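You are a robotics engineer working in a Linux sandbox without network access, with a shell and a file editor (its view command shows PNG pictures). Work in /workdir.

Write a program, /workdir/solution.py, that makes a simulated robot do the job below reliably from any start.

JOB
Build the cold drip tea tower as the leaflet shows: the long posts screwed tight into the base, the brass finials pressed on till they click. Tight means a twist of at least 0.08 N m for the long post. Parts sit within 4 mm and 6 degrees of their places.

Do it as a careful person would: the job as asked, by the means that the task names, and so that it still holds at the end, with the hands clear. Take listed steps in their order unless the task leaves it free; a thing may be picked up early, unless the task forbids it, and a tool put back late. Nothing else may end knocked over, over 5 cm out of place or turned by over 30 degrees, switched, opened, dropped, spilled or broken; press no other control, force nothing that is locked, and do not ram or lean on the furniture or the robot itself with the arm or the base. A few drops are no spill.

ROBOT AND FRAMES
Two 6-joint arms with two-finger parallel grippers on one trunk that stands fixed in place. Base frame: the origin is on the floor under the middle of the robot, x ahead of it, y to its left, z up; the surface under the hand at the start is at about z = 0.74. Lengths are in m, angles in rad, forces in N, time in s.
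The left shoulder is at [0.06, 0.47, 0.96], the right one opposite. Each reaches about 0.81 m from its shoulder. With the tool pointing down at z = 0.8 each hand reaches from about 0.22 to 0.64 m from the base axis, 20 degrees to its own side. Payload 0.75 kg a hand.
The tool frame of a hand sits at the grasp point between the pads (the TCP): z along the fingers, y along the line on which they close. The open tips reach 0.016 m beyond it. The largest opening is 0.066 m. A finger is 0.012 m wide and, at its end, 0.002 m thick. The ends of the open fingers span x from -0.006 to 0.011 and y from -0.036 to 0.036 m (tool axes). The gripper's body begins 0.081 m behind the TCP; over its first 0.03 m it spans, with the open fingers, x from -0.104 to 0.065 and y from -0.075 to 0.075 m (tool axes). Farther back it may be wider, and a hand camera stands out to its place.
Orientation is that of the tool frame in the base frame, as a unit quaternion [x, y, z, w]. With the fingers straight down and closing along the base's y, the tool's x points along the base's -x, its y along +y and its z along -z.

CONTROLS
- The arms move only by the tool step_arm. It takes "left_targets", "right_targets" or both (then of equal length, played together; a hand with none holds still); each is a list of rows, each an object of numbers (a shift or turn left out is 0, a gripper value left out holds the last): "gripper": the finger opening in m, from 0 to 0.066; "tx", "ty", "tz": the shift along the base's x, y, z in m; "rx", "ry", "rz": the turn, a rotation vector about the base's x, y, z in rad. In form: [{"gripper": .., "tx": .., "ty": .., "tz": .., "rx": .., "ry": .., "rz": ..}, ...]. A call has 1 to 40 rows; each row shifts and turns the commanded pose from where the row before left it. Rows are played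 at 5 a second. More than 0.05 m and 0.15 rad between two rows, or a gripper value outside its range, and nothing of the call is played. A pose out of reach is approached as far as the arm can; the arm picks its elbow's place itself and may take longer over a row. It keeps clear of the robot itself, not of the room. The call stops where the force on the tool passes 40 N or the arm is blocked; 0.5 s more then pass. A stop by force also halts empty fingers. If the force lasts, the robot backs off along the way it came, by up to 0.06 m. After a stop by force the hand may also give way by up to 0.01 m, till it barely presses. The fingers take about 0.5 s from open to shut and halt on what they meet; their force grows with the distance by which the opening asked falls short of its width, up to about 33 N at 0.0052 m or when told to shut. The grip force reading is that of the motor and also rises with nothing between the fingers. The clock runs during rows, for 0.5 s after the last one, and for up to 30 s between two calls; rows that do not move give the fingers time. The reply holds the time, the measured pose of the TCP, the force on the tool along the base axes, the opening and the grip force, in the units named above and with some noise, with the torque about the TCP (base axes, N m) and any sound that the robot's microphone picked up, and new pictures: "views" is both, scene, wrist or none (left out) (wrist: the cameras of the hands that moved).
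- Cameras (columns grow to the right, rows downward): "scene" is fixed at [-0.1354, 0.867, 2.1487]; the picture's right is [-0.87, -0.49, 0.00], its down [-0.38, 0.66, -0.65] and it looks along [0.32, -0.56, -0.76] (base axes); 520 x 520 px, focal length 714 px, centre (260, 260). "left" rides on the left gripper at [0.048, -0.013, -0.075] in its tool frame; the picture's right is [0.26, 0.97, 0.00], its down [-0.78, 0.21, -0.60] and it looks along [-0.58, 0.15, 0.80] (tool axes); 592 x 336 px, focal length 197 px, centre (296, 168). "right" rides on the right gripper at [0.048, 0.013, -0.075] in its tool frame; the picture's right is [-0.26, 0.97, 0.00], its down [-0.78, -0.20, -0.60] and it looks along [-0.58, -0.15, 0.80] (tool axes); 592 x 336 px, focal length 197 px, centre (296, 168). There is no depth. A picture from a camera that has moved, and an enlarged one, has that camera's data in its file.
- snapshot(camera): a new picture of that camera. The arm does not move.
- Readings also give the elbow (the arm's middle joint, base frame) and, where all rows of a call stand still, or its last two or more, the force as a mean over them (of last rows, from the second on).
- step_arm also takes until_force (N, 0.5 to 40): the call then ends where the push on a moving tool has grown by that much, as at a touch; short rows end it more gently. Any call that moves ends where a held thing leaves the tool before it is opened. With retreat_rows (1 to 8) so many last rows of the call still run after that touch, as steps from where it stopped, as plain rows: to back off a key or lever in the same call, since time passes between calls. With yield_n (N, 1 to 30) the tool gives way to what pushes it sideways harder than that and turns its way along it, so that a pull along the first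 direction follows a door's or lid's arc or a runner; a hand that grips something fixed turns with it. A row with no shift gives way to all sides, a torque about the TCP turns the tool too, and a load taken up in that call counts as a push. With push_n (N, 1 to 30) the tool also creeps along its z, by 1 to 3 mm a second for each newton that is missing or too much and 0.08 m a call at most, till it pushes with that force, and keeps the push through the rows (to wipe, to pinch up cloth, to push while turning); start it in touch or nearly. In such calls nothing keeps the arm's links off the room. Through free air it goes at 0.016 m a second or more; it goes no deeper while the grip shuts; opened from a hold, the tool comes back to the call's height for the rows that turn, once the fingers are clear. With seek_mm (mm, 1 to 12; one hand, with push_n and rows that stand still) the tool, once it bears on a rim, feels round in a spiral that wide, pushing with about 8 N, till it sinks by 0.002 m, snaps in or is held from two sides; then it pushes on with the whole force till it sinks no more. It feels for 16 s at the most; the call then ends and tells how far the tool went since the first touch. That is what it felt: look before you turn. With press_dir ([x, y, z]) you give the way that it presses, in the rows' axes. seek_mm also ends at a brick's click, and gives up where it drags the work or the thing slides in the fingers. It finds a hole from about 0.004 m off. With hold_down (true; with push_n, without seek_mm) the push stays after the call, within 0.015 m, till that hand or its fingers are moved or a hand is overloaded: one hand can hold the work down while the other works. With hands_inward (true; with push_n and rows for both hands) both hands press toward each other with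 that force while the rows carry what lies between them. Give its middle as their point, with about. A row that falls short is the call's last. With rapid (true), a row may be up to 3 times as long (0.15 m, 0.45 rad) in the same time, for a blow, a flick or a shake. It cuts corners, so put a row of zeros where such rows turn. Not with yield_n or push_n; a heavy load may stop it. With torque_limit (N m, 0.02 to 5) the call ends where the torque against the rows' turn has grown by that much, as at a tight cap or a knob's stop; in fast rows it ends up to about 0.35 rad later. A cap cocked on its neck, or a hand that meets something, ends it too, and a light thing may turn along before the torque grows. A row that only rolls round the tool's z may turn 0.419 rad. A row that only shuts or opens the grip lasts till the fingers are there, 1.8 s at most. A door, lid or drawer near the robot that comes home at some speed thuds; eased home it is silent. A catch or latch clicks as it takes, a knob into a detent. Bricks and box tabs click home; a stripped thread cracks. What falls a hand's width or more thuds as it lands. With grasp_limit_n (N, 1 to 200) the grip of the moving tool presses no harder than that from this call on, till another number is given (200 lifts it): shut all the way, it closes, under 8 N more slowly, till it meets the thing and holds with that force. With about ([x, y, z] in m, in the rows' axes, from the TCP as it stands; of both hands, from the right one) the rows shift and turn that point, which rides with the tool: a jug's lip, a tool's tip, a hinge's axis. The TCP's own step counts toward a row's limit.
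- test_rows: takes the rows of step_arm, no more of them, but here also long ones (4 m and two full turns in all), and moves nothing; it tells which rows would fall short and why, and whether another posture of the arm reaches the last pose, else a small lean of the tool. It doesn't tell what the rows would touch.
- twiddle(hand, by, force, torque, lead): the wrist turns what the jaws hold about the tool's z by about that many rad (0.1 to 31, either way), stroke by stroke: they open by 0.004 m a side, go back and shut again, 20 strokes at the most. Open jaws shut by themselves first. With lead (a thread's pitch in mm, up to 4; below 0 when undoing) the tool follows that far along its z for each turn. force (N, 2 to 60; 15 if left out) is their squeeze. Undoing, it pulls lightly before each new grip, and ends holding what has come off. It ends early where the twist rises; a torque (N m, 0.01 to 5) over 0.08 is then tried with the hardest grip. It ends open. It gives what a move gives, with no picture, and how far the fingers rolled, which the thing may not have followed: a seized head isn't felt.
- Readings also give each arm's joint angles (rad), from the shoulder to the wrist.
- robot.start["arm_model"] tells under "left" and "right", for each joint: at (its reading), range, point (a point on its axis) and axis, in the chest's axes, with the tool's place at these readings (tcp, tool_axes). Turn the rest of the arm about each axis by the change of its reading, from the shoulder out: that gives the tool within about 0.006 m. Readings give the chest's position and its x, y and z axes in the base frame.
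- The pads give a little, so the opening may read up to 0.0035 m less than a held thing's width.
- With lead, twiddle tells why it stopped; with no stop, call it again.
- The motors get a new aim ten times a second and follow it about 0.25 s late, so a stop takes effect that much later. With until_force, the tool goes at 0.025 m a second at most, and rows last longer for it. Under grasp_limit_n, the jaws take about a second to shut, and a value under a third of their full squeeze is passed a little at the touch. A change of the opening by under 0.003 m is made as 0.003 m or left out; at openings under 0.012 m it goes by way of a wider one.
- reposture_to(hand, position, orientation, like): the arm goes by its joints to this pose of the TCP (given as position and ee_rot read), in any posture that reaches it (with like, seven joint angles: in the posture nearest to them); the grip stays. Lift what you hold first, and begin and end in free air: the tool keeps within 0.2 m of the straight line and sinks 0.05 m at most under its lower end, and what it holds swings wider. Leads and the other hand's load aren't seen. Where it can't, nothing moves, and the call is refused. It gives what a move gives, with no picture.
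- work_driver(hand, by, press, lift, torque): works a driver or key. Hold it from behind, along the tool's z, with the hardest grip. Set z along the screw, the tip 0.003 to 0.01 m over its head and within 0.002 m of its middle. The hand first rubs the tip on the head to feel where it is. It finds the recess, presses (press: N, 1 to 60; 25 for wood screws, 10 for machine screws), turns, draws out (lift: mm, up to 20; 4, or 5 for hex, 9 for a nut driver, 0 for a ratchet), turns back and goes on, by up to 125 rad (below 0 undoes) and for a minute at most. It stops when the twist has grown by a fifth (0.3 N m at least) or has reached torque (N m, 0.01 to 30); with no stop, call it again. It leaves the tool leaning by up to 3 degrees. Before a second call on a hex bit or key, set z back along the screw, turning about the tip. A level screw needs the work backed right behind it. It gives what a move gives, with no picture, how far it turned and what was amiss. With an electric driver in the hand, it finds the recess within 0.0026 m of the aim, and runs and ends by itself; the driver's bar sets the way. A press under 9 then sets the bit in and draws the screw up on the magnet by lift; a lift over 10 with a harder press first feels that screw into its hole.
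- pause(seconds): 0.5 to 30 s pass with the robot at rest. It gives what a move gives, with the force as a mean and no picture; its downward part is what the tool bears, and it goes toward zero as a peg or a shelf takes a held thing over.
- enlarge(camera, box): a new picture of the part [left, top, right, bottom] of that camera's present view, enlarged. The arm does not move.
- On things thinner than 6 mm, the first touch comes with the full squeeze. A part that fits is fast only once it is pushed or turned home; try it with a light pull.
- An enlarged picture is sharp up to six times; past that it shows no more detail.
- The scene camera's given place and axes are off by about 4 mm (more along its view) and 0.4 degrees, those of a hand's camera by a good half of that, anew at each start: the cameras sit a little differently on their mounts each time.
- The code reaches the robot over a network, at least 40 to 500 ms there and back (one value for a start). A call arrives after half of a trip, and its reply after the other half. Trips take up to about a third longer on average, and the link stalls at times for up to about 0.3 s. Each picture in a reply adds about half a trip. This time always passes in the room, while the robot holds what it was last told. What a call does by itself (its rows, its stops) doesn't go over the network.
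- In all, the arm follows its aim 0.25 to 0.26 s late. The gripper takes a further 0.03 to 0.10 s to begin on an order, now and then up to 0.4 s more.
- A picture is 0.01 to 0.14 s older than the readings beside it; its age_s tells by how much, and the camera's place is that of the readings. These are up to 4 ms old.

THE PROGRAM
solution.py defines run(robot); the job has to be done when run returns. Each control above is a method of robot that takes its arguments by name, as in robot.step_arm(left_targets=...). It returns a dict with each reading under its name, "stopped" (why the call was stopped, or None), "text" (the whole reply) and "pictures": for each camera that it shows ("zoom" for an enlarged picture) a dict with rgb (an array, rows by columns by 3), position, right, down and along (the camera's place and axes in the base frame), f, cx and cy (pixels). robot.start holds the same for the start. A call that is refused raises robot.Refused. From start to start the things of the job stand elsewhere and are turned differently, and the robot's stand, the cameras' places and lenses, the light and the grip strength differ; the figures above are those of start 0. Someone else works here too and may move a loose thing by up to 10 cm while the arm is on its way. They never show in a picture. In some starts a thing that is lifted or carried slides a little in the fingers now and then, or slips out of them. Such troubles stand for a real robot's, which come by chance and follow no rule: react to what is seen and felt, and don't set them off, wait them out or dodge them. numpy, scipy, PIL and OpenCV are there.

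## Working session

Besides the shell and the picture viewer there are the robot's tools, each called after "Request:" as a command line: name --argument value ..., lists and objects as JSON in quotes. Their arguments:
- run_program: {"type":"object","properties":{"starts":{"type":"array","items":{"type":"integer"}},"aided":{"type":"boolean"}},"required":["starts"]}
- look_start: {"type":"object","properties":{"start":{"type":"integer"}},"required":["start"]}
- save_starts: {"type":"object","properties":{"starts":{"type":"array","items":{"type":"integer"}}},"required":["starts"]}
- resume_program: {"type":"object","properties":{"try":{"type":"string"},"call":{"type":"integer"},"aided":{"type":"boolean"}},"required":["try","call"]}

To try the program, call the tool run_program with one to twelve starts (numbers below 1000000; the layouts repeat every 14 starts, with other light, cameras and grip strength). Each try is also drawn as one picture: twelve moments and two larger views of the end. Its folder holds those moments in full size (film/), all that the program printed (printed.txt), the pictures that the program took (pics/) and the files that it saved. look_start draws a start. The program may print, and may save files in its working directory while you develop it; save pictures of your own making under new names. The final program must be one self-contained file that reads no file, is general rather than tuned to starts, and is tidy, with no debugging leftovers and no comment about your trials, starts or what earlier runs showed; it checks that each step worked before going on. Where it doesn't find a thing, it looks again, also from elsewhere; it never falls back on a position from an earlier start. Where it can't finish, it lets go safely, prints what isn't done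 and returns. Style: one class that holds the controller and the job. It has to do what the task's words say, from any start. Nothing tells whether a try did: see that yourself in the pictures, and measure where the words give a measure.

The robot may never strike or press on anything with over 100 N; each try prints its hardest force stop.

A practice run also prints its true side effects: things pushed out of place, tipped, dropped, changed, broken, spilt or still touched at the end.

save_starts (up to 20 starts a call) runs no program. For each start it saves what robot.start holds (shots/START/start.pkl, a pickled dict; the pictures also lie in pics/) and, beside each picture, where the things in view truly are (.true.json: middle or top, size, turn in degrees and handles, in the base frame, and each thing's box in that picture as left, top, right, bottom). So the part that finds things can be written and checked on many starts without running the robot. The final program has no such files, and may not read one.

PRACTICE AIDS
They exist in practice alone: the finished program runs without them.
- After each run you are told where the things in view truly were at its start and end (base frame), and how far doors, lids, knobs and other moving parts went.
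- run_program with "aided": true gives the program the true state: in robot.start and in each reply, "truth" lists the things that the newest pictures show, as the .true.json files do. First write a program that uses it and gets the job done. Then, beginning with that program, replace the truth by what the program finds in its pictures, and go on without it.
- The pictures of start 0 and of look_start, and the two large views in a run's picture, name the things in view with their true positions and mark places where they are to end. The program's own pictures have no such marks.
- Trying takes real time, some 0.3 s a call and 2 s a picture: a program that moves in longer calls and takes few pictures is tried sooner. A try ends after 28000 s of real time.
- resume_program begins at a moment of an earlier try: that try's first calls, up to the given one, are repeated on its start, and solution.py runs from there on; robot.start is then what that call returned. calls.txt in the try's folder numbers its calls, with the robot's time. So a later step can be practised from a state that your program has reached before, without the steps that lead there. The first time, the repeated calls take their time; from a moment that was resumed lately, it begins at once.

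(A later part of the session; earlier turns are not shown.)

View /tmp/m.png

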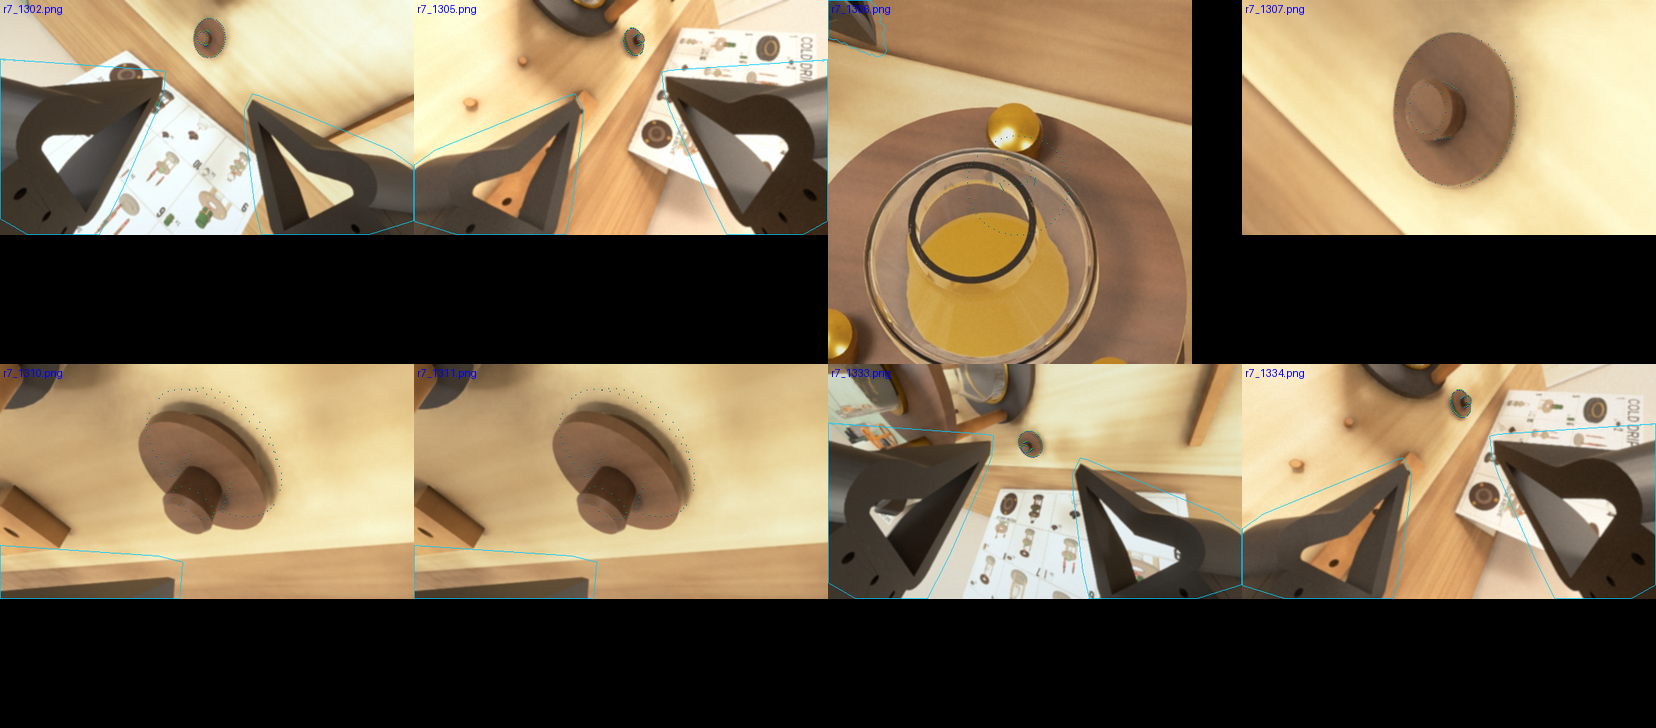

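```bash
cd /workdir; ls; ls dev; wc -l dev/p*.py; cat dev/mkp.sh; cat dev/e15.py; cat dev/ed.py
```

```text
dev
looks
pics
runs
shots
solution.py
start0
a1.py
a10.py
a11.py
a12.py
a13.py
a14.py
a15.py
a16.py
a2.py
a3.py
a4.py
a5.py
a6.py
a7.py
a8.py
a9.py
dbg.py
dv.py
e1.py
e10.py
e11.py
e12.py
e13.py
e14.py
e15.py
e16.py
e17.py
e2.py
e3.py
e4.py
e5.py
e6.py
e7.py
e8.py
e9.py
ed.py
kin.py
last.sh
lib0.py
log.txt
memmon.sh
mk.sh
mkp.sh
mon.sh
mont.py
offline.py
old
p0_math.py
p1_shapes.py
p2_vision.py
p3_ctl.py
p4_plan.py
p5_grasp.py
p6_carry.py
p7_job.py
p8_survey.py
pnp.py
rect.py
replay.py
repro.py
t_a.py
t_cal.py
t_close.py
t_crop.py
t_fall.py
t_fall2.py
t_find.py
t_fitg.py
t_gap.py
t_globe.py
t_grasp.py
t_kin.py
t_kin2.py
t_looks.py
t_one.py
t_park.py
t_prof.py
t_r1.py
t_r2.py
t_r3.py
t_r4.py
t_r5.py
t_r6.py
t_r7.py
t_reg.py
t_shape.py
t_shape2.py
t_why.py
t_why9.py
tab.py
truths.pkl
vdata.py
   274 dev/p0_math.py
   147 dev/p1_shapes.py
   339 dev/p2_vision.py
   184 dev/p3_ctl.py
   162 dev/p4_plan.py
   154 dev/p5_grasp.py
   370 dev/p6_carry.py
   122 dev/p7_job.py
   274 dev/p8_survey.py
    61 dev/pnp.py
  2087 total
#!/bin/bash
cd /workdir/dev; cat p0_math.py p1_shapes.py p2_vision.py p3_ctl.py $(ls p[4-8]_*.py 2>/dev/null) dbg.py "$@" > ../solution.py; python3 -c "import ast;ast.parse(open('../solution.py').read())"
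def run(robot): go(Dev(robot))
import glob
def _where(path,a):
    if path=='dbg.py': return '/workdir/dev/dbg.py'
    F=[f for f in sorted(glob.glob('/workdir/dev/p[0-8]_*.py')) if a in open(f).read()]; assert len(F)==1,(F,a); return F[0]
def sub(path,a,b,cnt=1):
    path=_where(path,a); s=open(path).read(); assert s.count(a)>=1,(path,a); open(path,'w').write(s.replace(a,b,cnt))
def cut(path,a,b,new):
    path=_where(path,a); s=open(path).read(); i=s.index(a); j=s.index(b,i) if b else len(s); open(path,'w').write(s[:i]+new+s[j:])
```

```bash
cd /workdir; cat dev/p7_job.py
```

```text
    # ------------------------------------------------------------ the job

    def loose(self):
        return [part for part in self.parts if not part.seated and not part.lost]

    def plan(self, step):
        """The next grasp: one that saves a part from being shut in, or else one that serves the step."""
        for part in self.loose():
            if part.kind not in (step.kind, "long post", "shelf") and norm(place(part.frame) - part.safe_at) > .01:
                grasp = self.choose_rescue(part)
                if grasp:
                    return grasp
                part.safe_at = place(part.frame)
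        alike = [other for other in self.steps if other.height == step.height and other.part is None]
        grasps = [[self.choose_grasp(part, other) for part in self.loose() if part.kind == step.kind] for other in alike]
        if not grasps[0]:
            raise Setback(f"no {step.kind} is to be found")
        costs = np.minimum([[grasp.cost for grasp in row] for row in grasps], [[1000]] + [[100]] * (len(alike) - 1))
        rows, columns = linear_sum_assignment(costs)
        grasp = grasps[0][columns[0] if rows[0] == 0 else costs[0].argmin()]
        if not np.isfinite(grasp.cost):
            grasp.part.lost = True
            raise Setback(f"no way is found to bring the {step.kind} to its place")
        return grasp

    def fit_part(self, arm, step):
        """Puts the held part in its place, lets go of it and checks that it stays there."""
        part = arm.held
        watcher = self.put(arm, step)
        step.part, part.seated = part, True
        step.done = self.press(arm) if step.kind == "finial" else step.kind != "long post"
        self.let_go(arm)
        if not self.confirm(step, [hand for hand in (arm, watcher) if hand]):
            raise Setback(f"the {step.kind} does not sit in its place")

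    def press_again(self, step):
        site = self.site(step.part, step.part.frame, 0)
        grasp = self.leg(step.part, site, site)
        if not np.isfinite(grasp.cost):
            raise Setback("no way is found to press the finial")
        self.seize(grasp)
        step.done = self.press(grasp.arm)
        self.let_go(grasp.arm)
        if self.confirm(step, [grasp.arm]):
            step.done |= self.miss(step.part, self.seat_of(step))[2] > -.001

    def advance(self, step):
        """Does the next thing that the step needs."""
        arm = next((arm for arm in self.arms if arm.held), None)
        if step.part is not None:
            (self.screw if step.kind == "long post" else self.press_again)(step)
        elif arm is None:
            self.check_scene()
            self.take(self.plan(step))
        elif arm.grasp.final:
            self.fit_part(arm, step)
        else:
            self.set_down(arm, arm.grasp.goal @ arm.grasp.spin)

    def recover(self, step):
        """Brings both hands into free air after a setback, and notes what has slipped out of them or left its seat."""
        for arm in self.arms:
            part = arm.held
            arm.mishaps.append(arm.joints)
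            if part and arm.width < HANDLING[part.kind].width - .008:
                arm.held, part.lost = None, not part.seated
            with suppress(Setback):
                self.resync(arm, arm.joints)
                if arm.held and arm.held.seated:
                    self.let_go(arm)
                elif arm.held:
                    self.nudge(arm, place(arm.frame), .03 * UP, step=.007)
                elif self.clearance(arm, arm.joints[None])[0] < .02:
                    self.grip(arm, min(arm.width + .016, OPEN))
                    self.nudge(arm, place(arm.frame), -APPROACH * arm.frame[:3, 2], step=.008)
        with suppress(Setback):
            if not self.tower_shows:
                self.find_tower()
            if step.part is not None and step.turned < 2 * THREAD.caught:
                self.confirm(step)

    def carry_out(self, step):
        """Works at the step till it is done, or till setbacks or detours have become too many."""
        setbacks = 0
        for arm in self.arms:
            arm.mishaps = []
        for _ in range(40):
            try:
                self.advance(step)
            except Setback as trouble:
                print(f"Setback: {trouble}.")
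                setbacks += 1
                self.recover(step)
            if step.done or setbacks > 8:
                break
        return step.done

    def withdraw(self):
        """Sets down what a hand still holds and takes both hands away from the work."""
        for arm in self.arms:
            with suppress(Setback):
                if arm.held:
                    self.put_aside(arm)
                self.park(arm)

    def put_aside(self, arm):
        """Sets the held part down where it was taken from."""
        self.set_down(arm, arm.grasp.origin)

    def build(self):
        try:
            self.prepare()
        except Setback as trouble:
            print(f"The tower is not begun: {trouble}.")
            return
        for step in self.steps:
            if not self.carry_out(step):
                break
        self.withdraw()
        missing = [step.kind for step in self.steps if not step.done]
        print(f"Not done: {', '.join(missing)}." if missing else "The tower is built.")
```

```bash
cd /workdir; cat dev/p8_survey.py
```

```text
    # ------------------------------------------------------------ finding things

    def overview(self):
        """The scene camera's picture at twice its size."""
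        width, height = self.optics["scene"].size // 2
        tiles = [[self.call("enlarge", camera="scene", box=[int(x), int(y), int(x + width), int(y + height)])["pictures"]["zoom"]
                  for x in (0, width)] for y in (0, height)]
        view = make_view({**tiles[0][0], "rgb": np.vstack([np.hstack([tile["rgb"] for tile in row]) for row in tiles])}, self.scene)
        self.mask_robot(view)
        return view

    def around(self, part):
        return [other for other in self.parts + self.fixtures if other is not part and other.frame is not None]

    def surface(self, points):
        """The points brought down onto the board or, beside it, onto the table."""
        beside = (np.abs(points - self.board)[..., :2] > BOARD[:2]).any(-1)
        return points * [1, 1, 0] + (self.board[2] - BOARD[2] * beside)[..., None] * UP

    def refine(self, views, part, tilt):
        """Fits a roughly placed part, which may tilt that far, to the views. Tells how well they bear it out."""
        views, others = best_views(views, part, 5), self.around(part)
        cameras = [view.camera for view in views]
        pivot, rise = pose(landmark(part)), .0001 if len(views) == 1 else .001
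        memory, play = remember(cameras), [wobble(camera, camera.doubt, 2 * camera.doubt) for camera in cameras]
        if part.kind in ("base", "shelf"):
            fit(views, [part], [slide([part], pivot, .003, 0, rise)], others, slack=.004)
            self.find_holes(views, part, 1.05)
        for slack, rise in ((.006, .006), (.006, .0007), (.003, .0007)) if tilt else ((.004, rise),):
            fit(views, [part], [slide([part], pivot, .005, .03 + tilt, rise, tilt)] + play, others, slack)
            if tilt:
                points = undersides(part)
                part.frame = shifted(part.frame, max((self.surface(points) - points)[:, 2].max(), 0) * UP)
        recall(memory)
        return trust(part)

    def settle_on(self, views, part, frames):
        """Refines the part from each of these frames and keeps the best, rather upright than tilted. Returns its merit."""
        trials = [(frame, 0) for frame in frames if not lean(frame)] + [(frame, .1) for frame in frames if len(views) > 1]
        results = []
        for part.frame, tilt in trials:
            merit = self.refine(views, part, tilt) - .8 * tilt
            clashes = any(overlap(part, other) for other in self.parts if not other.lost and other is not part)
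            results.append((merit - clashes, part.frame))
        merit, part.frame = max(results, key=lambda result: result[0])
        return merit

    def tumble(self, views, part):
        """The frames, of all directions near the part's place, that the views bear out best."""
        views, others, size = best_views(views, part, 4), self.around(part), part.drawing
        centre, trials = landmark(part), []
        for tilt in np.linspace(0, np.pi, 11):
            for azimuth in np.linspace(0, 2 * np.pi, int(18 * np.sin(tilt)) + 1, endpoint=False):
                part.frame = resting(size, self.surface(centre), tilt, azimuth)
                part.frame = shifted(part.frame, (centre - landmark(part)) * [1, 1, 0])
                frames = shifted(part.frame, lattice(.003, .012, .012, .003))
                support = support_at(views, part, frames, .003, others)
                trials.append((support.max() + (not tilt), frames[support.argmax()]))
        return [frame for _, frame in sorted(trials, key=lambda trial: -trial[0])[:7]]

    def grid(self, half):
        return self.surface(self.board + lattice(GRID, *half, 0))

    def whereabouts(self, kind, widely=False):
        """The spots where lost parts of that kind are sought: round where they were last, or all over the board."""
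        spots, last = self.grid(FIELD + .2), [middle(part) for part in self.lost(kind) if part.frame is not None]
        keep = (np.abs(spots - self.board)[:, :2] < FIELD).all(1) & (widely or len(last) < len(self.lost(kind)))
        for spot in last:
            keep |= norm((spots - spot)[:, :2]) < .2
        return spots[keep]

    def candidates(self, kind, views, spots, tilt, count):
        """The likeliest of these spots for such a part that rests with that tilt."""
        probe = new_part(kind)
        size, others = probe.drawing, [other for other in self.around(probe) if not other.lost]
        for other in self.parts:
            if not other.lost:
                spots = spots[gap_to(other, spots + size.radius * UP, .5 * min(size.radius, size.height)) > 0]
        trials = [resting(size, spots + (0 if tilt else RAISED.get(kind, 0)) * UP, tilt, azimuth)
                  for azimuth in (np.arange(0, 2 * np.pi, 4 * GRID / size.height) if tilt else [0])]
        support, found = np.array([scan(views, probe, frames, GRID, others) for frames in trials]), []
        for _ in range(count):
            trial, spot = np.unravel_index(support.argmax(), support.shape)
            support[:, norm(spots - spots[spot]) < 1.5 * size.radius] = 0
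            found.append(new_part(kind, trials[trial][spot]))
        return found

    def lost(self, kind=None):
        return [part for part in self.parts if part.lost and kind in (None, part.kind)]

    def accept(self, views, probe, frames, leniency=0.0):
        """Takes the probe's place for a lost part of its kind, if the views bear it out."""
        if self.lost(probe.kind) and self.settle_on(views, probe, frames) > FOUND[probe.kind in GLASSWARE] - leniency:
            part = min(self.lost(probe.kind), key=lambda part: 1 if part.frame is None else norm(middle(part) - middle(probe)))
            part.frame, part.lost = probe.frame, False

    def find(self, kind, views, widely=False):
        """Searches the views for the lost parts of that kind, as they usually stand."""
        if self.lost(kind):
            probes = self.candidates(kind, views, self.whereabouts(kind, widely), 0, len(self.lost(kind)) + 3)
            for probe in sorted(probes, key=lambda probe: -self.settle_on(views, Record(**vars(probe)), [probe.frame])):
                self.accept(views, probe, [probe.frame])

    def find_fallen(self, kind, views, widely, tried):
        """Searches the views for lost parts that lie in any way, and takes a close look at what may be one."""
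        spots = self.whereabouts(kind, widely)
        probes = [probe for tilt in (0, FALLEN.get(kind, np.pi / 2)) for probe in self.candidates(kind, views, spots, tilt, 4)]
        merits = [self.settle_on(views, probe, [probe.frame] + self.tumble(views, probe)) for probe in probes]
        limit = len(tried) + 3
        for k in np.argsort(merits)[::-1]:
            probe = probes[k]
            if self.lost(kind) and merits[k] > .25 and len(tried) < limit and all(norm(middle(probe) - spot) > .02 for spot in tried):
                tried.append(middle(probe))
                close = self.inspect(probe)
                self.accept(close, probe, [probe.frame] + self.tumble(close, probe), leniency=.05)

    def inspect(self, part):
        """Close views of the part from several sides."""
        arm = min((arm for arm in self.arms if not arm.held), key=lambda arm: norm(arm.shoulder - middle(part)))
        views = [self.close_up(self.scene, part)]
        for elevation, azimuth in ((1.2, None), (.6, 0), (.6, np.pi / 2)):
            if self.look_from(arm, middle(part), .2, elevation, azimuth, [self.other(arm).joints], room=.04):
                views.append(self.close_up(self.camera_of(arm), part))
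        return views

    def search(self, views):
        """Looks over the table from more and more places, till no part is lost."""
        spots = [self.surface(middle(part)) for part in self.lost() if part.frame is not None]
        spots += [self.board + [x, y, 0] for x in (-.1, .12) for y in (-.38, -.19, 0, .19, .38)]
        tried = {kind: [] for kind in KIT}
        for looks in range(len(spots) + 1):
            for kind in KIT:
                moved = any(part.frame is not None for part in self.lost(kind))
                if len(views) > 1 and not moved:
                    self.find(kind, views, looks > 3)
                if self.lost(kind) and (looks % 4 == 2 or not spots or moved and looks % 2):
                    self.find_fallen(kind, views, looks > 3, tried[kind])
            if not self.lost() or not spots:
                break
            spot = spots.pop(int(np.argmin([self.promise(spot, views) for spot in spots])))
            for arm in sorted(self.arms, key=lambda arm: norm(arm.shoulder - spot))[:1 + (abs(spot[1]) < .2)]:
                if not arm.held and self.look_from(arm, spot, .28, 1.15, None, [self.other(arm).joints], room=.05):
                    views.append(self.shoot(self.camera_of(arm)))
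        self.leaflet = max([self.leaflet] + [middle(part)[0] + part.drawing.radius + .01 - self.board[0]
                                             for part in self.parts if not part.lost])

    def check_scene(self):
        """Looks whether the loose parts are still in their places, and searches for those that are not."""
        view = self.shoot(self.scene, self.board, BOARD[1] + .03)
        for part in self.parts:
            if not part.seated and not part.lost:
                edges = outline(view, part, hiders(view, part, self.around(part)))
                if len(edges.points) > 30:
                    part.lost = support_at([view], part, shifted(part.frame, lattice(.002, .002, .002, 0)), .002, self.around(part)).max() < .15
        if self.lost():
            self.clear_view()
            self.search([self.overview()])

    def find_tower(self):
        """Searches the scene camera's picture for the tower, which may have been moved far."""
        self.clear_view()
        self.retrace([self.overview()], self.tower(), .11)
        self.tower_shows = True

    def clear_view(self):
        for arm in self.arms:
            self.park(arm, ASIDE)
            if not arm.held:
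                self.grip(arm, OPEN)

    def promise(self, spot, views):
        """Low for a spot near where a lost part was last, or one that no view shows from near."""
        places = [middle(part) for part in self.lost() if part.frame is not None]
        if places:
            return norm(np.array(places) - spot).min()
        return sum(in_sight(view, spot) / norm(place(view.camera.frame) - spot) ** 2 for view in views)

    # ------------------------------------------------------------ calibrating

    def calibrate(self, views, parts, motions, slack, afresh=False):
        """Sharpens the arms' error models by fitting the parts' outlines to these views, or makes them afresh."""
        cameras = [view.camera for view in views if view.camera is not self.scene]
        arms = [arm for arm in self.arms if any(camera.arm is arm for camera in cameras)]
        doubts = [ARM_DOUBT if afresh else arm.doubt for arm in arms]
        errors = [[(camera, camera_slopes(arm, camera.joints) @ doubt) for camera in cameras if camera.arm is arm]
                  for arm, doubt in zip(arms, doubts)]
        for camera in cameras:
            camera.frame, camera.doubt = camera_frame(camera.arm, camera.joints), .0003
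        gone = np.ravel([afresh * arm.errors / np.diag(ARM_DOUBT) for arm in arms])
        motions = errors + motions + [wobble(camera, .0005, .0015) for camera in cameras]
        amounts, covariance = fit(views, parts, motions, self.parts, slack, gone)
        for k, (arm, doubt) in enumerate(zip(arms, doubts)):
            own = slice(k * len(ARM_DOUBT), (k + 1) * len(ARM_DOUBT))
            arm.errors, arm.doubt = arm.errors + doubt @ amounts[own], doubt @ np.linalg.cholesky(covariance[own, own])
        self.take_in(self.now)

    def adjust(self, views, slack):
        """Fits the arms, the scene camera and all found parts to each other."""
        parts = [part for part in self.parts if not part.lost]
        motions = [wobble(self.scene, .006, .008), slide(parts, self.base.frame, .01, .01, 0, 0)]
        motions += [slide([part], part.frame, .005, .03, .0002 if part is self.base else .002) for part in parts]
        self.calibrate(views, parts, motions, slack, afresh=True)
        self.board, self.scene.doubt = place(self.base.frame) * [1, 1, 0] + self.board * UP, 0

    def sight(self, view):
        """Takes one picture of a hand's camera into its arm's error model, if it shows the found parts."""
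        camera, arm, parts = view.camera, view.camera.arm, [part for part in self.parts if not part.lost]
        before = arm.errors, arm.doubt
        guess = camera.frame = camera_frame(arm, camera.joints)
        slopes = camera_slopes(arm, camera.joints) @ arm.doubt
        half = np.clip(2.5 * norm(slopes[3:]).max(), .03, .14)
        swivel([view], parts, half, half / 7)
        spread = slopes @ slopes.T + np.diag(np.repeat([.004, .01], 3)) ** 2
        arm.errors = arm.errors + arm.doubt @ slopes.T @ np.linalg.solve(spread, twist_between(guess, camera.frame))
        self.calibrate([view], parts, [wobble(camera, .001, .003)], .012)
        seen = sum(part.seen for part in parts)
        if seen > 60 and sum(part.seen * part.match for part in parts) > .5 * seen:
            return True
        arm.errors, arm.doubt = before
        return False

    def tour(self, arm):
        """Takes pictures of the board from high postures that bring out the arm's errors."""
        toward, views = np.arctan2(*(self.board - arm.shoulder)[1::-1]), []
        for reach, height, off, tilt, swing, roll in TOUR:
            azimuth = toward + arm.side * off
            spot = arm.shoulder * [1, 1, 0] + reach * heading(azimuth) + height * UP
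            self.move(arm, [inverse(arm, pose(spot, tool_axes(azimuth + swing, tilt, roll)))])
            views.append(self.shoot(self.camera_of(arm)))
        self.move(arm, [PARKED * [arm.side, 1, 1, 1, 1, 1]])
        return views

    def prepare(self):
        """Finds the base, calibrates the arms and the cameras, and finds all parts."""
        for arm in self.arms:
            self.resync(arm, arm.joints)
        for posture in (ASIDE, PARKED, ASIDE):
            for arm in self.arms:
                self.move(arm, np.array([PARKED, posture]) * [arm.side, 1, 1, 1, 1, 1])
            overview = self.overview()
            self.find("base", [overview])
            if not self.base.lost:
                break
        else:
            raise Setback("the base is not to be seen")
        self.board = place(self.base.frame) * [1, 1, 0] + self.board * UP
        self.find("shelf", [overview])
        self.register([overview] + [view for arm in self.arms for view in self.tour(arm)])

    def register(self, pictures):
        views = pictures[:1]
        for _ in range(2):
            views += [view for view in pictures if not any(view is known for known in views) and self.sight(view)]
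            self.adjust(views, .008)
        if min(sum(view.camera.name == name for view in views) for name in HANDS) < 4:
            raise Setback("the hands' cameras do not make out the base")
        for part in self.parts[:3]:
            if not part.lost:
                self.refine(views, part, 0)
        for kind in ("shelf", "short post", "long post"):
            self.find(kind, views)
        self.adjust(views, .004)
        for view in pictures[1:]:
            if not any(view is known for known in views):
                view.camera.frame = camera_frame(view.camera.arm, view.camera.joints)
        self.home = self.base.frame
        posts = [place(part.frame) for part in self.parts if part.kind == "long post" and not part.lost]
        self.fixtures = [new_part("rack", pose(self.surface(a + t * (b - a))))
                         for a in posts for b in posts if norm(a - b) < .08 for t in (-.25, .25)]
        self.search(pictures)
        cups = [cup for cup in self.candidates("cup", pictures, self.grid(BOARD[:2]), 0, 3) if self.refine(pictures, cup, 0) > .45]
        self.fixtures += cups or [new_part("cup", pose(self.surface(place(part.frame))))
                                  for part in self.parts if part.kind == "globe" and not part.lost]
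```

```bash
cd /workdir; cat dev/p6_carry.py
```

```text
    # ------------------------------------------------------------ taking

    def locate(self, views, part, reach):
        """Finds a resting part anew within reach of where it was. Tells whether it is there."""
        before, step, others = part.frame, reach / 8, self.around(part)
        frames = shifted(before, lattice(step, reach, reach, 0))
        part.frame = frames[support_at(views, part, frames, step, others).argmax()]
        tilt = .03 if lean(before) > .05 else .003
        fit(views, [part], [slide([part], pose(landmark(part)), .003, .05, .0015, tilt)], others, slack=1.5 * step)
        self.trace(self.right, part, twist_between(before, part.frame))
        if trust(part) < .35:
            part.frame = before
            return False
        return True

    def close_up(self, camera, part):
        size = part.drawing
        return self.shoot(camera, middle(part), max(size.height / 2, size.radius) + .02)

    def seize(self, grasp):
        """Comes at the part along the fingers, looking at it twice, and grips it."""
        arm, part, how = grasp.arm, grasp.part, HANDLING[grasp.part.kind]
        self.travel(arm, inverse(arm, backed(part.frame @ grasp.tool, APPROACH)))
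        self.grip(arm, how.opening)
        for reach, back in ((.012, .028), (.004, .013)):
            if not self.locate([self.close_up(self.camera_of(arm), part)], part, reach) and back > .02:
                part.lost = not part.seated
                raise Setback(f"the {part.kind} is not where it was")
            goal = backed(part.frame @ grasp.tool, back)
            if back > .02:
                self.glide(arm, goal)
            self.settle(arm, place(goal), .002)
        self.settle(arm, place(part.frame @ grasp.tool), .001, tries=3)
        self.trace(arm, part, twist_between(arm.frame, part.frame @ grasp.tool))
        self.grip(arm, 0, grasp_limit_n=how.squeeze)
        if abs(arm.width - how.width) > .007:
            part.lost = not part.seated
            raise Setback(f"the {part.kind} is not between the fingers")
        arm.held, arm.hold, arm.grasp = part, np.linalg.inv(arm.frame) @ part.frame, grasp

    def take(self, grasp):
        arm, part = grasp.arm, grasp.part
        self.seize(grasp)
        self.fixtures += [new_part(kind, shifted(frame, self.surface(place(part.frame)))) for kind, frame in part.bearers]
        part.bearers = []
        self.nudge(arm, place(arm.frame), LIFT * UP, step=.007)

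    def let_go(self, arm):
        """Opens the fingers and draws them back along themselves."""
        part, arm.held = arm.held, None
        self.grip(arm, HANDLING[part.kind].opening)
        self.nudge(arm, place(arm.frame), -APPROACH * arm.frame[:3, 2], step=.008)

    # ------------------------------------------------------------ putting

    def tower(self):
        return [part for part in self.parts if part.seated]

    def seat_of(self, step, above=0.0):
        """The frame where the step's part belongs, as the tower now stands."""
        base = self.base.frame
        frame = pose(place(base) * [1, 1, 0] + (self.board[2] + step.height + above) * UP, about(2, yaw(base)))
        frame = shifted(frame, frame[:3, :3] @ step.offset)
        below = [earlier.part for earlier in self.steps if earlier.height < step.height and earlier.part]
        pins = np.array([top(part) for part in below if part.kind.endswith("post")][-3:])
        rings = [earlier.part for earlier in self.steps if earlier.kind in ("shelf", "globe") and earlier.part and earlier is not step]
        if step.kind in ("short post", "finial") and len(pins) == 3:
            frame[:2, 3] = pins[norm(pins - place(frame)).argmin(), :2]
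        elif step.kind == "shelf" and len(pins) == 3:
            centre = pins[:, :2].mean(0)
            spokes = (pins[:, :2] - centre) @ [1, 1j] * np.exp(-1j * yaw(base))
            frame = pose(np.r_[centre, frame[2, 3]], about(2, yaw(base) + np.angle((spokes ** 3).sum()) / 3))
        elif step.kind in ("glass", "globe", "lid") and rings:
            frame[:2, 3] = top(rings[-1])[:2]
        return frame

    def observe(self, cameras, centre, half, motions, part, pivot=None):
        """Measures the part and the tower against each other in new pictures of these cameras.

        With a pivot, the frame of a grip, it also searches if the part has slid or swung there.
        """
        views = [self.shoot(camera, centre, half + .02 * (k == 0)) for k, camera in enumerate(cameras)]
        near = [other for other in self.tower() if other is not part and gap_to(other, centre[None], 0.0)[0] < half + .06]
        motions = motions + [wobble(camera, .0015, .005) for camera in cameras[1:]]
        motions += [wobble(other, .00015, .0015) for other in near if other.kind not in ("base", "long post")]
        things, expected = [*cameras, part, *self.tower()], [camera.frame for camera in cameras]

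        def attempt(parts, slack):
            fit(views, parts, motions + [slide(self.tower(), self.base.frame, .001, .01, 0, 0)], self.parts, slack)
            return sum(each.seen * (each.match - .6) for each in parts)

        start = remember(things)
        self.tower_shows = attempt(near, .004) > -10
        if not self.tower_shows:
            recall(start)
            self.retrace(views, near, .024)
            self.tower_shows = attempt(near, .004) > -10
        if not self.tower_shows:
            recall(start)
            near = []
        aligned, results = remember(things), []
        for guess in [part.frame] + (self.slips(views, part, pivot) if pivot is not None else []):
            recall(aligned)
            part.frame = guess
            attempt([part] + near, .003)
            if part.kind == "shelf" and self.find_holes(views, part, .35):
                attempt([part] + near, .003)
            results.append((trust(part) - .03 * len(results), remember(things)))
        recall(max(results, key=lambda result: result[0])[1])
        if trust(part) > .5 and self.tower_shows:
            for camera, frame in zip(cameras, expected):
                self.realign(camera.arm, apply(camera.frame @ np.linalg.inv(frame), centre[None])[0] - centre)
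        return views

    def realign(self, arm, shift):
        """Takes most of a camera's measured shift into its arm's error model, where older such shifts fade."""
        change = .8 * (arm.bias + shift) - arm.bias
        arm.bias, arm.errors[6:9] = arm.bias + change, arm.errors[6:9] + change
        arm.frame = true_frame(arm, arm.joints)

    def retrace(self, views, parts, reach):
        """Searches within reach where the tower, to which these parts belong, has slid to."""
        for step, half in ((.004, reach), (.0015, .0045)):
            trials = lattice(step, half, half, .65 * half)
            moves = pose(place(self.base.frame) + trials * [1, 1, 0], about(2, trials[:, 2] / .066)) @ pose(-place(self.base.frame))
            support = sum(support_at(views, part, moves @ part.frame, step, self.parts) * (part.seen + 1) ** .5 for part in parts)
            for part in self.tower():
                part.frame = moves[(support - .12 * norm(trials) / reach).argmax()] @ part.frame

    def slips(self, views, part, pivot):
        """The frame to which the part seems to have slid or swung in that grip, if there is one."""
        along, across = part.frame[:3, 2], pivot[:3, 1]
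        trials = lattice(.002, .018, .008, .012)
        shifts = np.outer(trials[:, 0], along) + np.outer(trials[:, 1], np.cross(along, across))
        frames = pose(place(pivot) + shifts, turn(np.outer(trials[:, 2] / .05, across))) @ shifted(part.frame, -place(pivot))
        best = (support_at(views, part, frames, .002, self.around(part)) - 2 * norm(trials)).argmax()
        return [frames[best]] if trials[best].any() else []

    def find_holes(self, views, part, half):
        """Turns a disc about its axis, by up to that much, to where its holes show. Tells whether that is elsewhere."""
        angles = np.linspace(-half, half, 43)
        frames = part.frame @ pose(np.zeros(3), about(2, angles))
        best = (support_at(views, part, frames, .002, self.around(part)) - .01 * np.abs(angles)).argmax()
        if abs(angles[best]) > .03:
            part.frame = frames[best]
        return abs(angles[best]) > .03

    def observe_held(self, arm, centre, half, watcher):
        """Measures where the held part is, against the tower and in the hand."""
        part, tool, cameras = arm.held, arm.frame, [self.camera_of(hand) for hand in (arm, watcher) if hand]
        own, lens = cameras[0], np.linalg.inv(tool) @ cameras[0].frame
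        motions = [motion([own, part], tool, *[.0012] * 3, *[.003] * 3), wobble(own, .0001, .0005), motion([part], tool, *IN_HAND)]
        self.observe(cameras, centre, half, motions, part, tool)
        arm.hold = lens @ np.linalg.inv(own.frame) @ part.frame

    def miss(self, part, seat):
        """The twist that takes the part to the seat; only a shelf's turn about its axis matters."""
        twist = np.r_[place(seat) - place(part.frame), np.cross(part.frame[:3, 2], seat[:3, 2])]
        if part.kind == "shelf":
            twist[5] = wrap(3 * (yaw(seat) - yaw(part.frame))) / 3
        return twist

    def steer(self, arm, twist):
        """Moves the held part by this twist. The big joints jerk when they reverse, so on a short way down
        the wrist alone corrects sideways, as long as that leaves the part nearly square."""
        part = arm.frame @ arm.hold
        slopes = jacobian(arm, arm.joints + misreading(arm, arm.joints), place(part) - arm.errors[6:9])
        modes = np.c_[np.linalg.solve(slopes, np.eye(6)[2]), np.eye(6)[:, 3:]]
        weights = np.array([1, 1, 1, .015, .015, .06 if arm.held.kind == "shelf" else .01])
        move = modes @ np.linalg.lstsq(weights[:, None] * (slopes @ modes), weights * twist, rcond=None)[0]
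        rest = twist - slopes @ move
        if -.015 < twist[2] < 0 and norm(rest[:2]) < .0005 and askew(arm.held, rest) < SQUARE:
            self.follow(arm, np.linspace(arm.joints, arm.joints + move, 3)[1:])
        else:
            self.glide(arm, nudged(part, twist) @ np.linalg.inv(arm.hold), step=.007)

    def push(self, arm, force, frame=None):
        """Bears straight down with that force, by leading each soft joint as far as it will give."""
        q = arm.joints if frame is None else inverse(arm, frame)
        give = -force * jacobian(arm, q, place(arm.held.frame if arm.held else arm.frame))[2] / STIFFNESS
        self.send(arm, np.linspace(arm.command, q - arm.sag + give + arm.play * np.tanh(give / arm.play), 4)[1:])

    def bring(self, grasp, step):
        """Carries the part over its seat and posts the other hand to watch. Returns the watcher, if there is one."""
        arm, how, other = grasp.arm, HANDLING[step.kind], self.other(grasp.arm)
        seat = self.seat_of(step)
        tool = seat @ grasp.spin @ np.linalg.inv(arm.hold)
        if norm((place(tool) - place(arm.frame))[:2]) < .02:
            self.glide(arm, shifted(tool, how.rise * UP))
        else:
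            self.travel(arm, inverse(arm, shifted(tool, how.rise * UP)))
        poses = [shifted(tool, step.entry * UP), tool, backed(tool, APPROACH)]
        mouth = place(seat) + (step.entry + .004) * UP
        if step.kind == "shelf":
            points = mouth + HOLES @ seat[:3, :3].T - .01 * UP
        else:
            points = mouth + np.outer([0, .5, .9], UP) * min(arm.held.drawing.height, .13 if step.kind in GLASSWARE else .05)
        across = np.arctan2(tool[1, 1], tool[0, 1])
        lip = {"flask": points[-1], "globe": points[-1], "lid": points[0]}.get(step.kind)
        return other if self.look_from(other, points, .22, .4, across, inverse(arm, np.array(poses)), lip=lip) else None

    def focus(self, step, above):
        """The centre and half size of what to look at when the part is that high above its seat."""
        size = DRAWINGS[step.kind]
        half = max(size.radius + .01, min(size.height * .7, .06 if size.opaque else .09), .03)
        return place(self.seat_of(step, above + min(size.height / 2, half - .02))), half

    def aim(self, arm, step, watcher):
        """Lowers the held part look by look till it hovers squarely just over its seat. Returns its miss of the mouth."""
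        part, unseen = arm.held, 0
        for looks in range(14):
            above = place(part.frame)[2] - place(self.seat_of(step))[2]
            centre, half = self.focus(step, above)
            self.observe_held(arm, centre, half + .015 * (looks == 0), watcher)
            miss = self.miss(part, self.seat_of(step, step.entry))
            self.trace(arm, part, miss)
            if trust(part) < .35 or not self.tower_shows:
                unseen += 1
                if unseen == 3:
                    break
                continue
            gap, leeway = -miss[2], 1 + looks / 10
            if gap < .007 and norm(miss[:2]) < .001 * leeway and askew(part, miss) < SQUARE * leeway:
                return miss
            miss[2] += .018 if gap > .025 else max(gap - .006, .0045) if gap > .007 else .002 if gap > .004 else .013
            self.steer(arm, miss)
        raise Setback(f"the {part.kind} can't be aimed at its place")

    def sink(self, arm, step, miss):
        """Lowers the aimed part into its seat. Returns how far it stays above it."""
        floor = place(arm.frame @ arm.hold)[2] + miss[2] - step.entry

        def left():
            self.trace(arm, arm.held, np.array([place(arm.held.frame)[2] - floor]))
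            return place(arm.held.frame)[2] - floor

        self.steer(arm, miss - min(step.entry + .002, .006) * np.eye(6)[2])
        if left() > step.entry - .0025:
            self.push(arm, 3)
        if left() < step.entry - .002:
            if left() > .001:
                self.nudge(arm, place(arm.held.frame), -(left() + .002) * UP, step=.003, learn=False)
            for force in (3, 7):
                if left() > .0015 and step.kind != "finial":
                    self.push(arm, force)
        return left()

    def put(self, arm, step):
        """Sets the held part into its seat. Returns the hand that watched, if one did."""
        if arm.mishaps:
            self.respin(arm.grasp, step)
        watcher = self.bring(arm.grasp, step)
        for _ in range(4):
            left = self.sink(arm, step, self.aim(arm, step, watcher))
            if left < (step.entry - .002 if step.kind == "finial" else .002):
                return watcher
            self.nudge(arm, place(arm.frame), (step.entry + .014 - left) * UP)
        raise Setback(f"the {step.kind} does not go in")

    def sits(self, step, hands):
        """Measures with these hands' cameras where the released part has come to rest. Tells whether that is its seat."""
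        part, cameras = step.part, [self.camera_of(hand) for hand in hands]
        part.frame = self.seat_of(step)
        motions = [wobble(cameras[0], .0012, .003), motion([part], pose(middle(part)), .001, .001, .002, .02, .02, .02)]
        self.observe(cameras, *self.focus(step, 0), motions, part, hands[0].frame)
        miss = self.miss(part, self.seat_of(step))
        self.trace(hands[0], part, miss)
        aside, above = .0045 if step.offset.any() else .003, step.entry if step.kind == "finial" else .003
        return trust(part) > .3 and norm(miss[:2]) < aside and abs(miss[2]) < above and norm(miss[3:5]) < .08

    def confirm(self, step, hands=()):
        """Makes sure that the part sits, looking from elsewhere in case of doubt. If it does not, the step begins anew."""
        part = step.part
        if hands and self.sits(step, hands):
            return True
        points = place(self.seat_of(step)) + np.outer([.1, .5, 1], UP) * min(part.drawing.height, .13)
        hands = [arm for arm in self.arms if self.look_from(arm, points, .2, .8, None, [self.other(arm).joints])]
        if hands and self.sits(step, hands):
            return True
        step.part, step.done, step.turned, part.seated, part.lost = None, False, 0, False, trust(part) < .3
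        return False

    def set_down(self, arm, goal):
        """Sets the held part down at that frame."""
        part = arm.held
        self.travel(arm, inverse(arm, shifted(goal, LIFT * UP) @ np.linalg.inv(arm.hold)))
        self.observe_held(arm, middle(part), part.drawing.height / 2 + .02, None)
        self.steer(arm, self.miss(part, shifted(goal, .012 * UP)))
        self.nudge(arm, place(part.frame), (place(goal)[2] - place(part.frame)[2] - .002) * UP, step=.003, learn=False)
        self.let_go(arm)
        part.frame = pose(np.r_[place(part.frame)[:2], place(goal)[2]], goal[:3, :3])

    # ------------------------------------------------------------ pressing and screwing

    def press(self, arm):
        """Pushes the held finial straight down, harder and harder, till it clicks. Tells whether it did."""
        start, drift, clicks = arm.frame, np.zeros(3), self.clicks
        for force in (6, 11, 16, 20, 24):
            drift += .7 * (place(arm.frame) - place(start)) * [1, 1, 0]
            self.push(arm, force, shifted(start, (place(arm.frame) - place(start)) * UP - drift))
            self.trace(arm, arm.held, np.r_[force / 1e3, twist_between(start, arm.frame)])
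            if self.clicks > clicks:
                break
        self.push(arm, 0, shifted(start, (place(arm.frame) - place(start)) * UP))
        return self.clicks > clicks

    def hold_base(self, arm, tool):
        """Bears on the base with shut fingers, so that it can't slide."""
        self.travel(arm, inverse(arm, backed(tool, APPROACH)))
        self.glide(arm, shifted(tool, .01 * UP), opening=0, grasp_limit_n=12)
        self.nudge(arm, place(arm.frame), place(tool) - place(arm.frame) - .002 * UP, learn=False)
        self.push(arm, 14)

    def release_base(self, arm):
        self.push(arm, 0)
        self.glide(arm, shifted(backed(arm.frame, APPROACH), .005 * UP))
        self.grip(arm, HANDLING["long post"].opening)

    def thread_left(self, arm, step):
        """Measures where the post stands and how far it has still to go in."""
        part, cameras = step.part, [self.camera_of(hand) for hand in (arm, self.other(arm))]
        motions = [motion(cameras[:1], pose(place(cameras[0].frame)), .0002, .0002, .002, .001, .001, .001),
                   motion([part], part.frame, .0001, .0001, .001, .003, .003, 0)]
        self.observe(cameras, place(part.frame) + .02 * UP, .05, motions, part)
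        if trust(part) < .35:
            raise Setback("the post is not to be seen")
        return place(part.frame)[2] - place(self.base.frame)[2] - step.height + THREAD.length

    def swept(self, way, start, end):
        """The tool frames of a turn about the post between two angles."""
        angles = np.linspace(start, end, int(abs(end - start) / .135) + 2)
        return pose(place(way.part.frame), about(2, angles)) @ way.tool

    def stroke(self, way, dip):
        """Turns the post clockwise, aiming that far down, with a grip so light that it slips before the thread can suffer."""
        arm, path = way.arm, self.swept(way, way.sweep, 0)
        self.settle(arm, place(path[0]), .0015, tries=1)
        self.grip(arm, 0, grasp_limit_n=12)
        if abs(arm.width - HANDLING["long post"].width) > .007:
            raise Setback("the post is not between the fingers")
        path = shifted(path, (place(arm.frame)[2] - place(path[0])[2] - dip) * UP)
        self.follow(arm, inverse(arm, np.vstack([path[:1], path])), learn=False)

    def screw(self, step):
        """Turns the standing post in, stroke by stroke, till it is down and sinks no more though it is turned on."""
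        part, opening = step.part, HANDLING[step.kind].opening
        way = self.choose_turning(part)
        arm, at, lefts = way.arm, way.entry, []
        self.hold_base(self.other(arm), way.bearing)
        self.travel(arm, inverse(arm, backed(self.swept(way, at, at)[0], APPROACH)), may_displace=False)
        self.thread_left(arm, step)
        self.glide(arm, self.swept(way, at, at)[0], opening=opening)
        span = int(np.ceil(4 / way.sweep))
        while not step.done and len(lefts) * way.sweep < 2 * THREAD.angle:
            path = inverse(arm, self.swept(way, at, way.sweep))
            self.follow(arm, path, opening=opening, wait=2)
            self.resync(arm, path[-1])
            lefts.append(self.thread_left(arm, step))
            self.trace(arm, part, np.r_[step.turned / 1e3, lefts[-1], twist_between(self.home, self.base.frame)[[0, 1, 5]]])
            self.stroke(way, .007 if step.turned < THREAD.caught else .001)
            at, step.turned = 0, step.turned + way.sweep
            stalled = len(lefts) > span and lefts[-1 - span] - lefts[-1] < .0005
            step.done = stalled and lefts[-1] < .003 and step.turned > THREAD.angle + 4
        self.follow(arm, inverse(arm, self.swept(way, at, way.entry)), opening=opening, wait=2)
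        self.nudge(arm, place(arm.frame), -APPROACH * arm.frame[:3, 2], step=.008)
        self.release_base(self.other(arm))
        if not step.done:
            raise Setback("the post does not screw in")
        part.frame = shifted(self.seat_of(step), -THREAD.length * UP)
```

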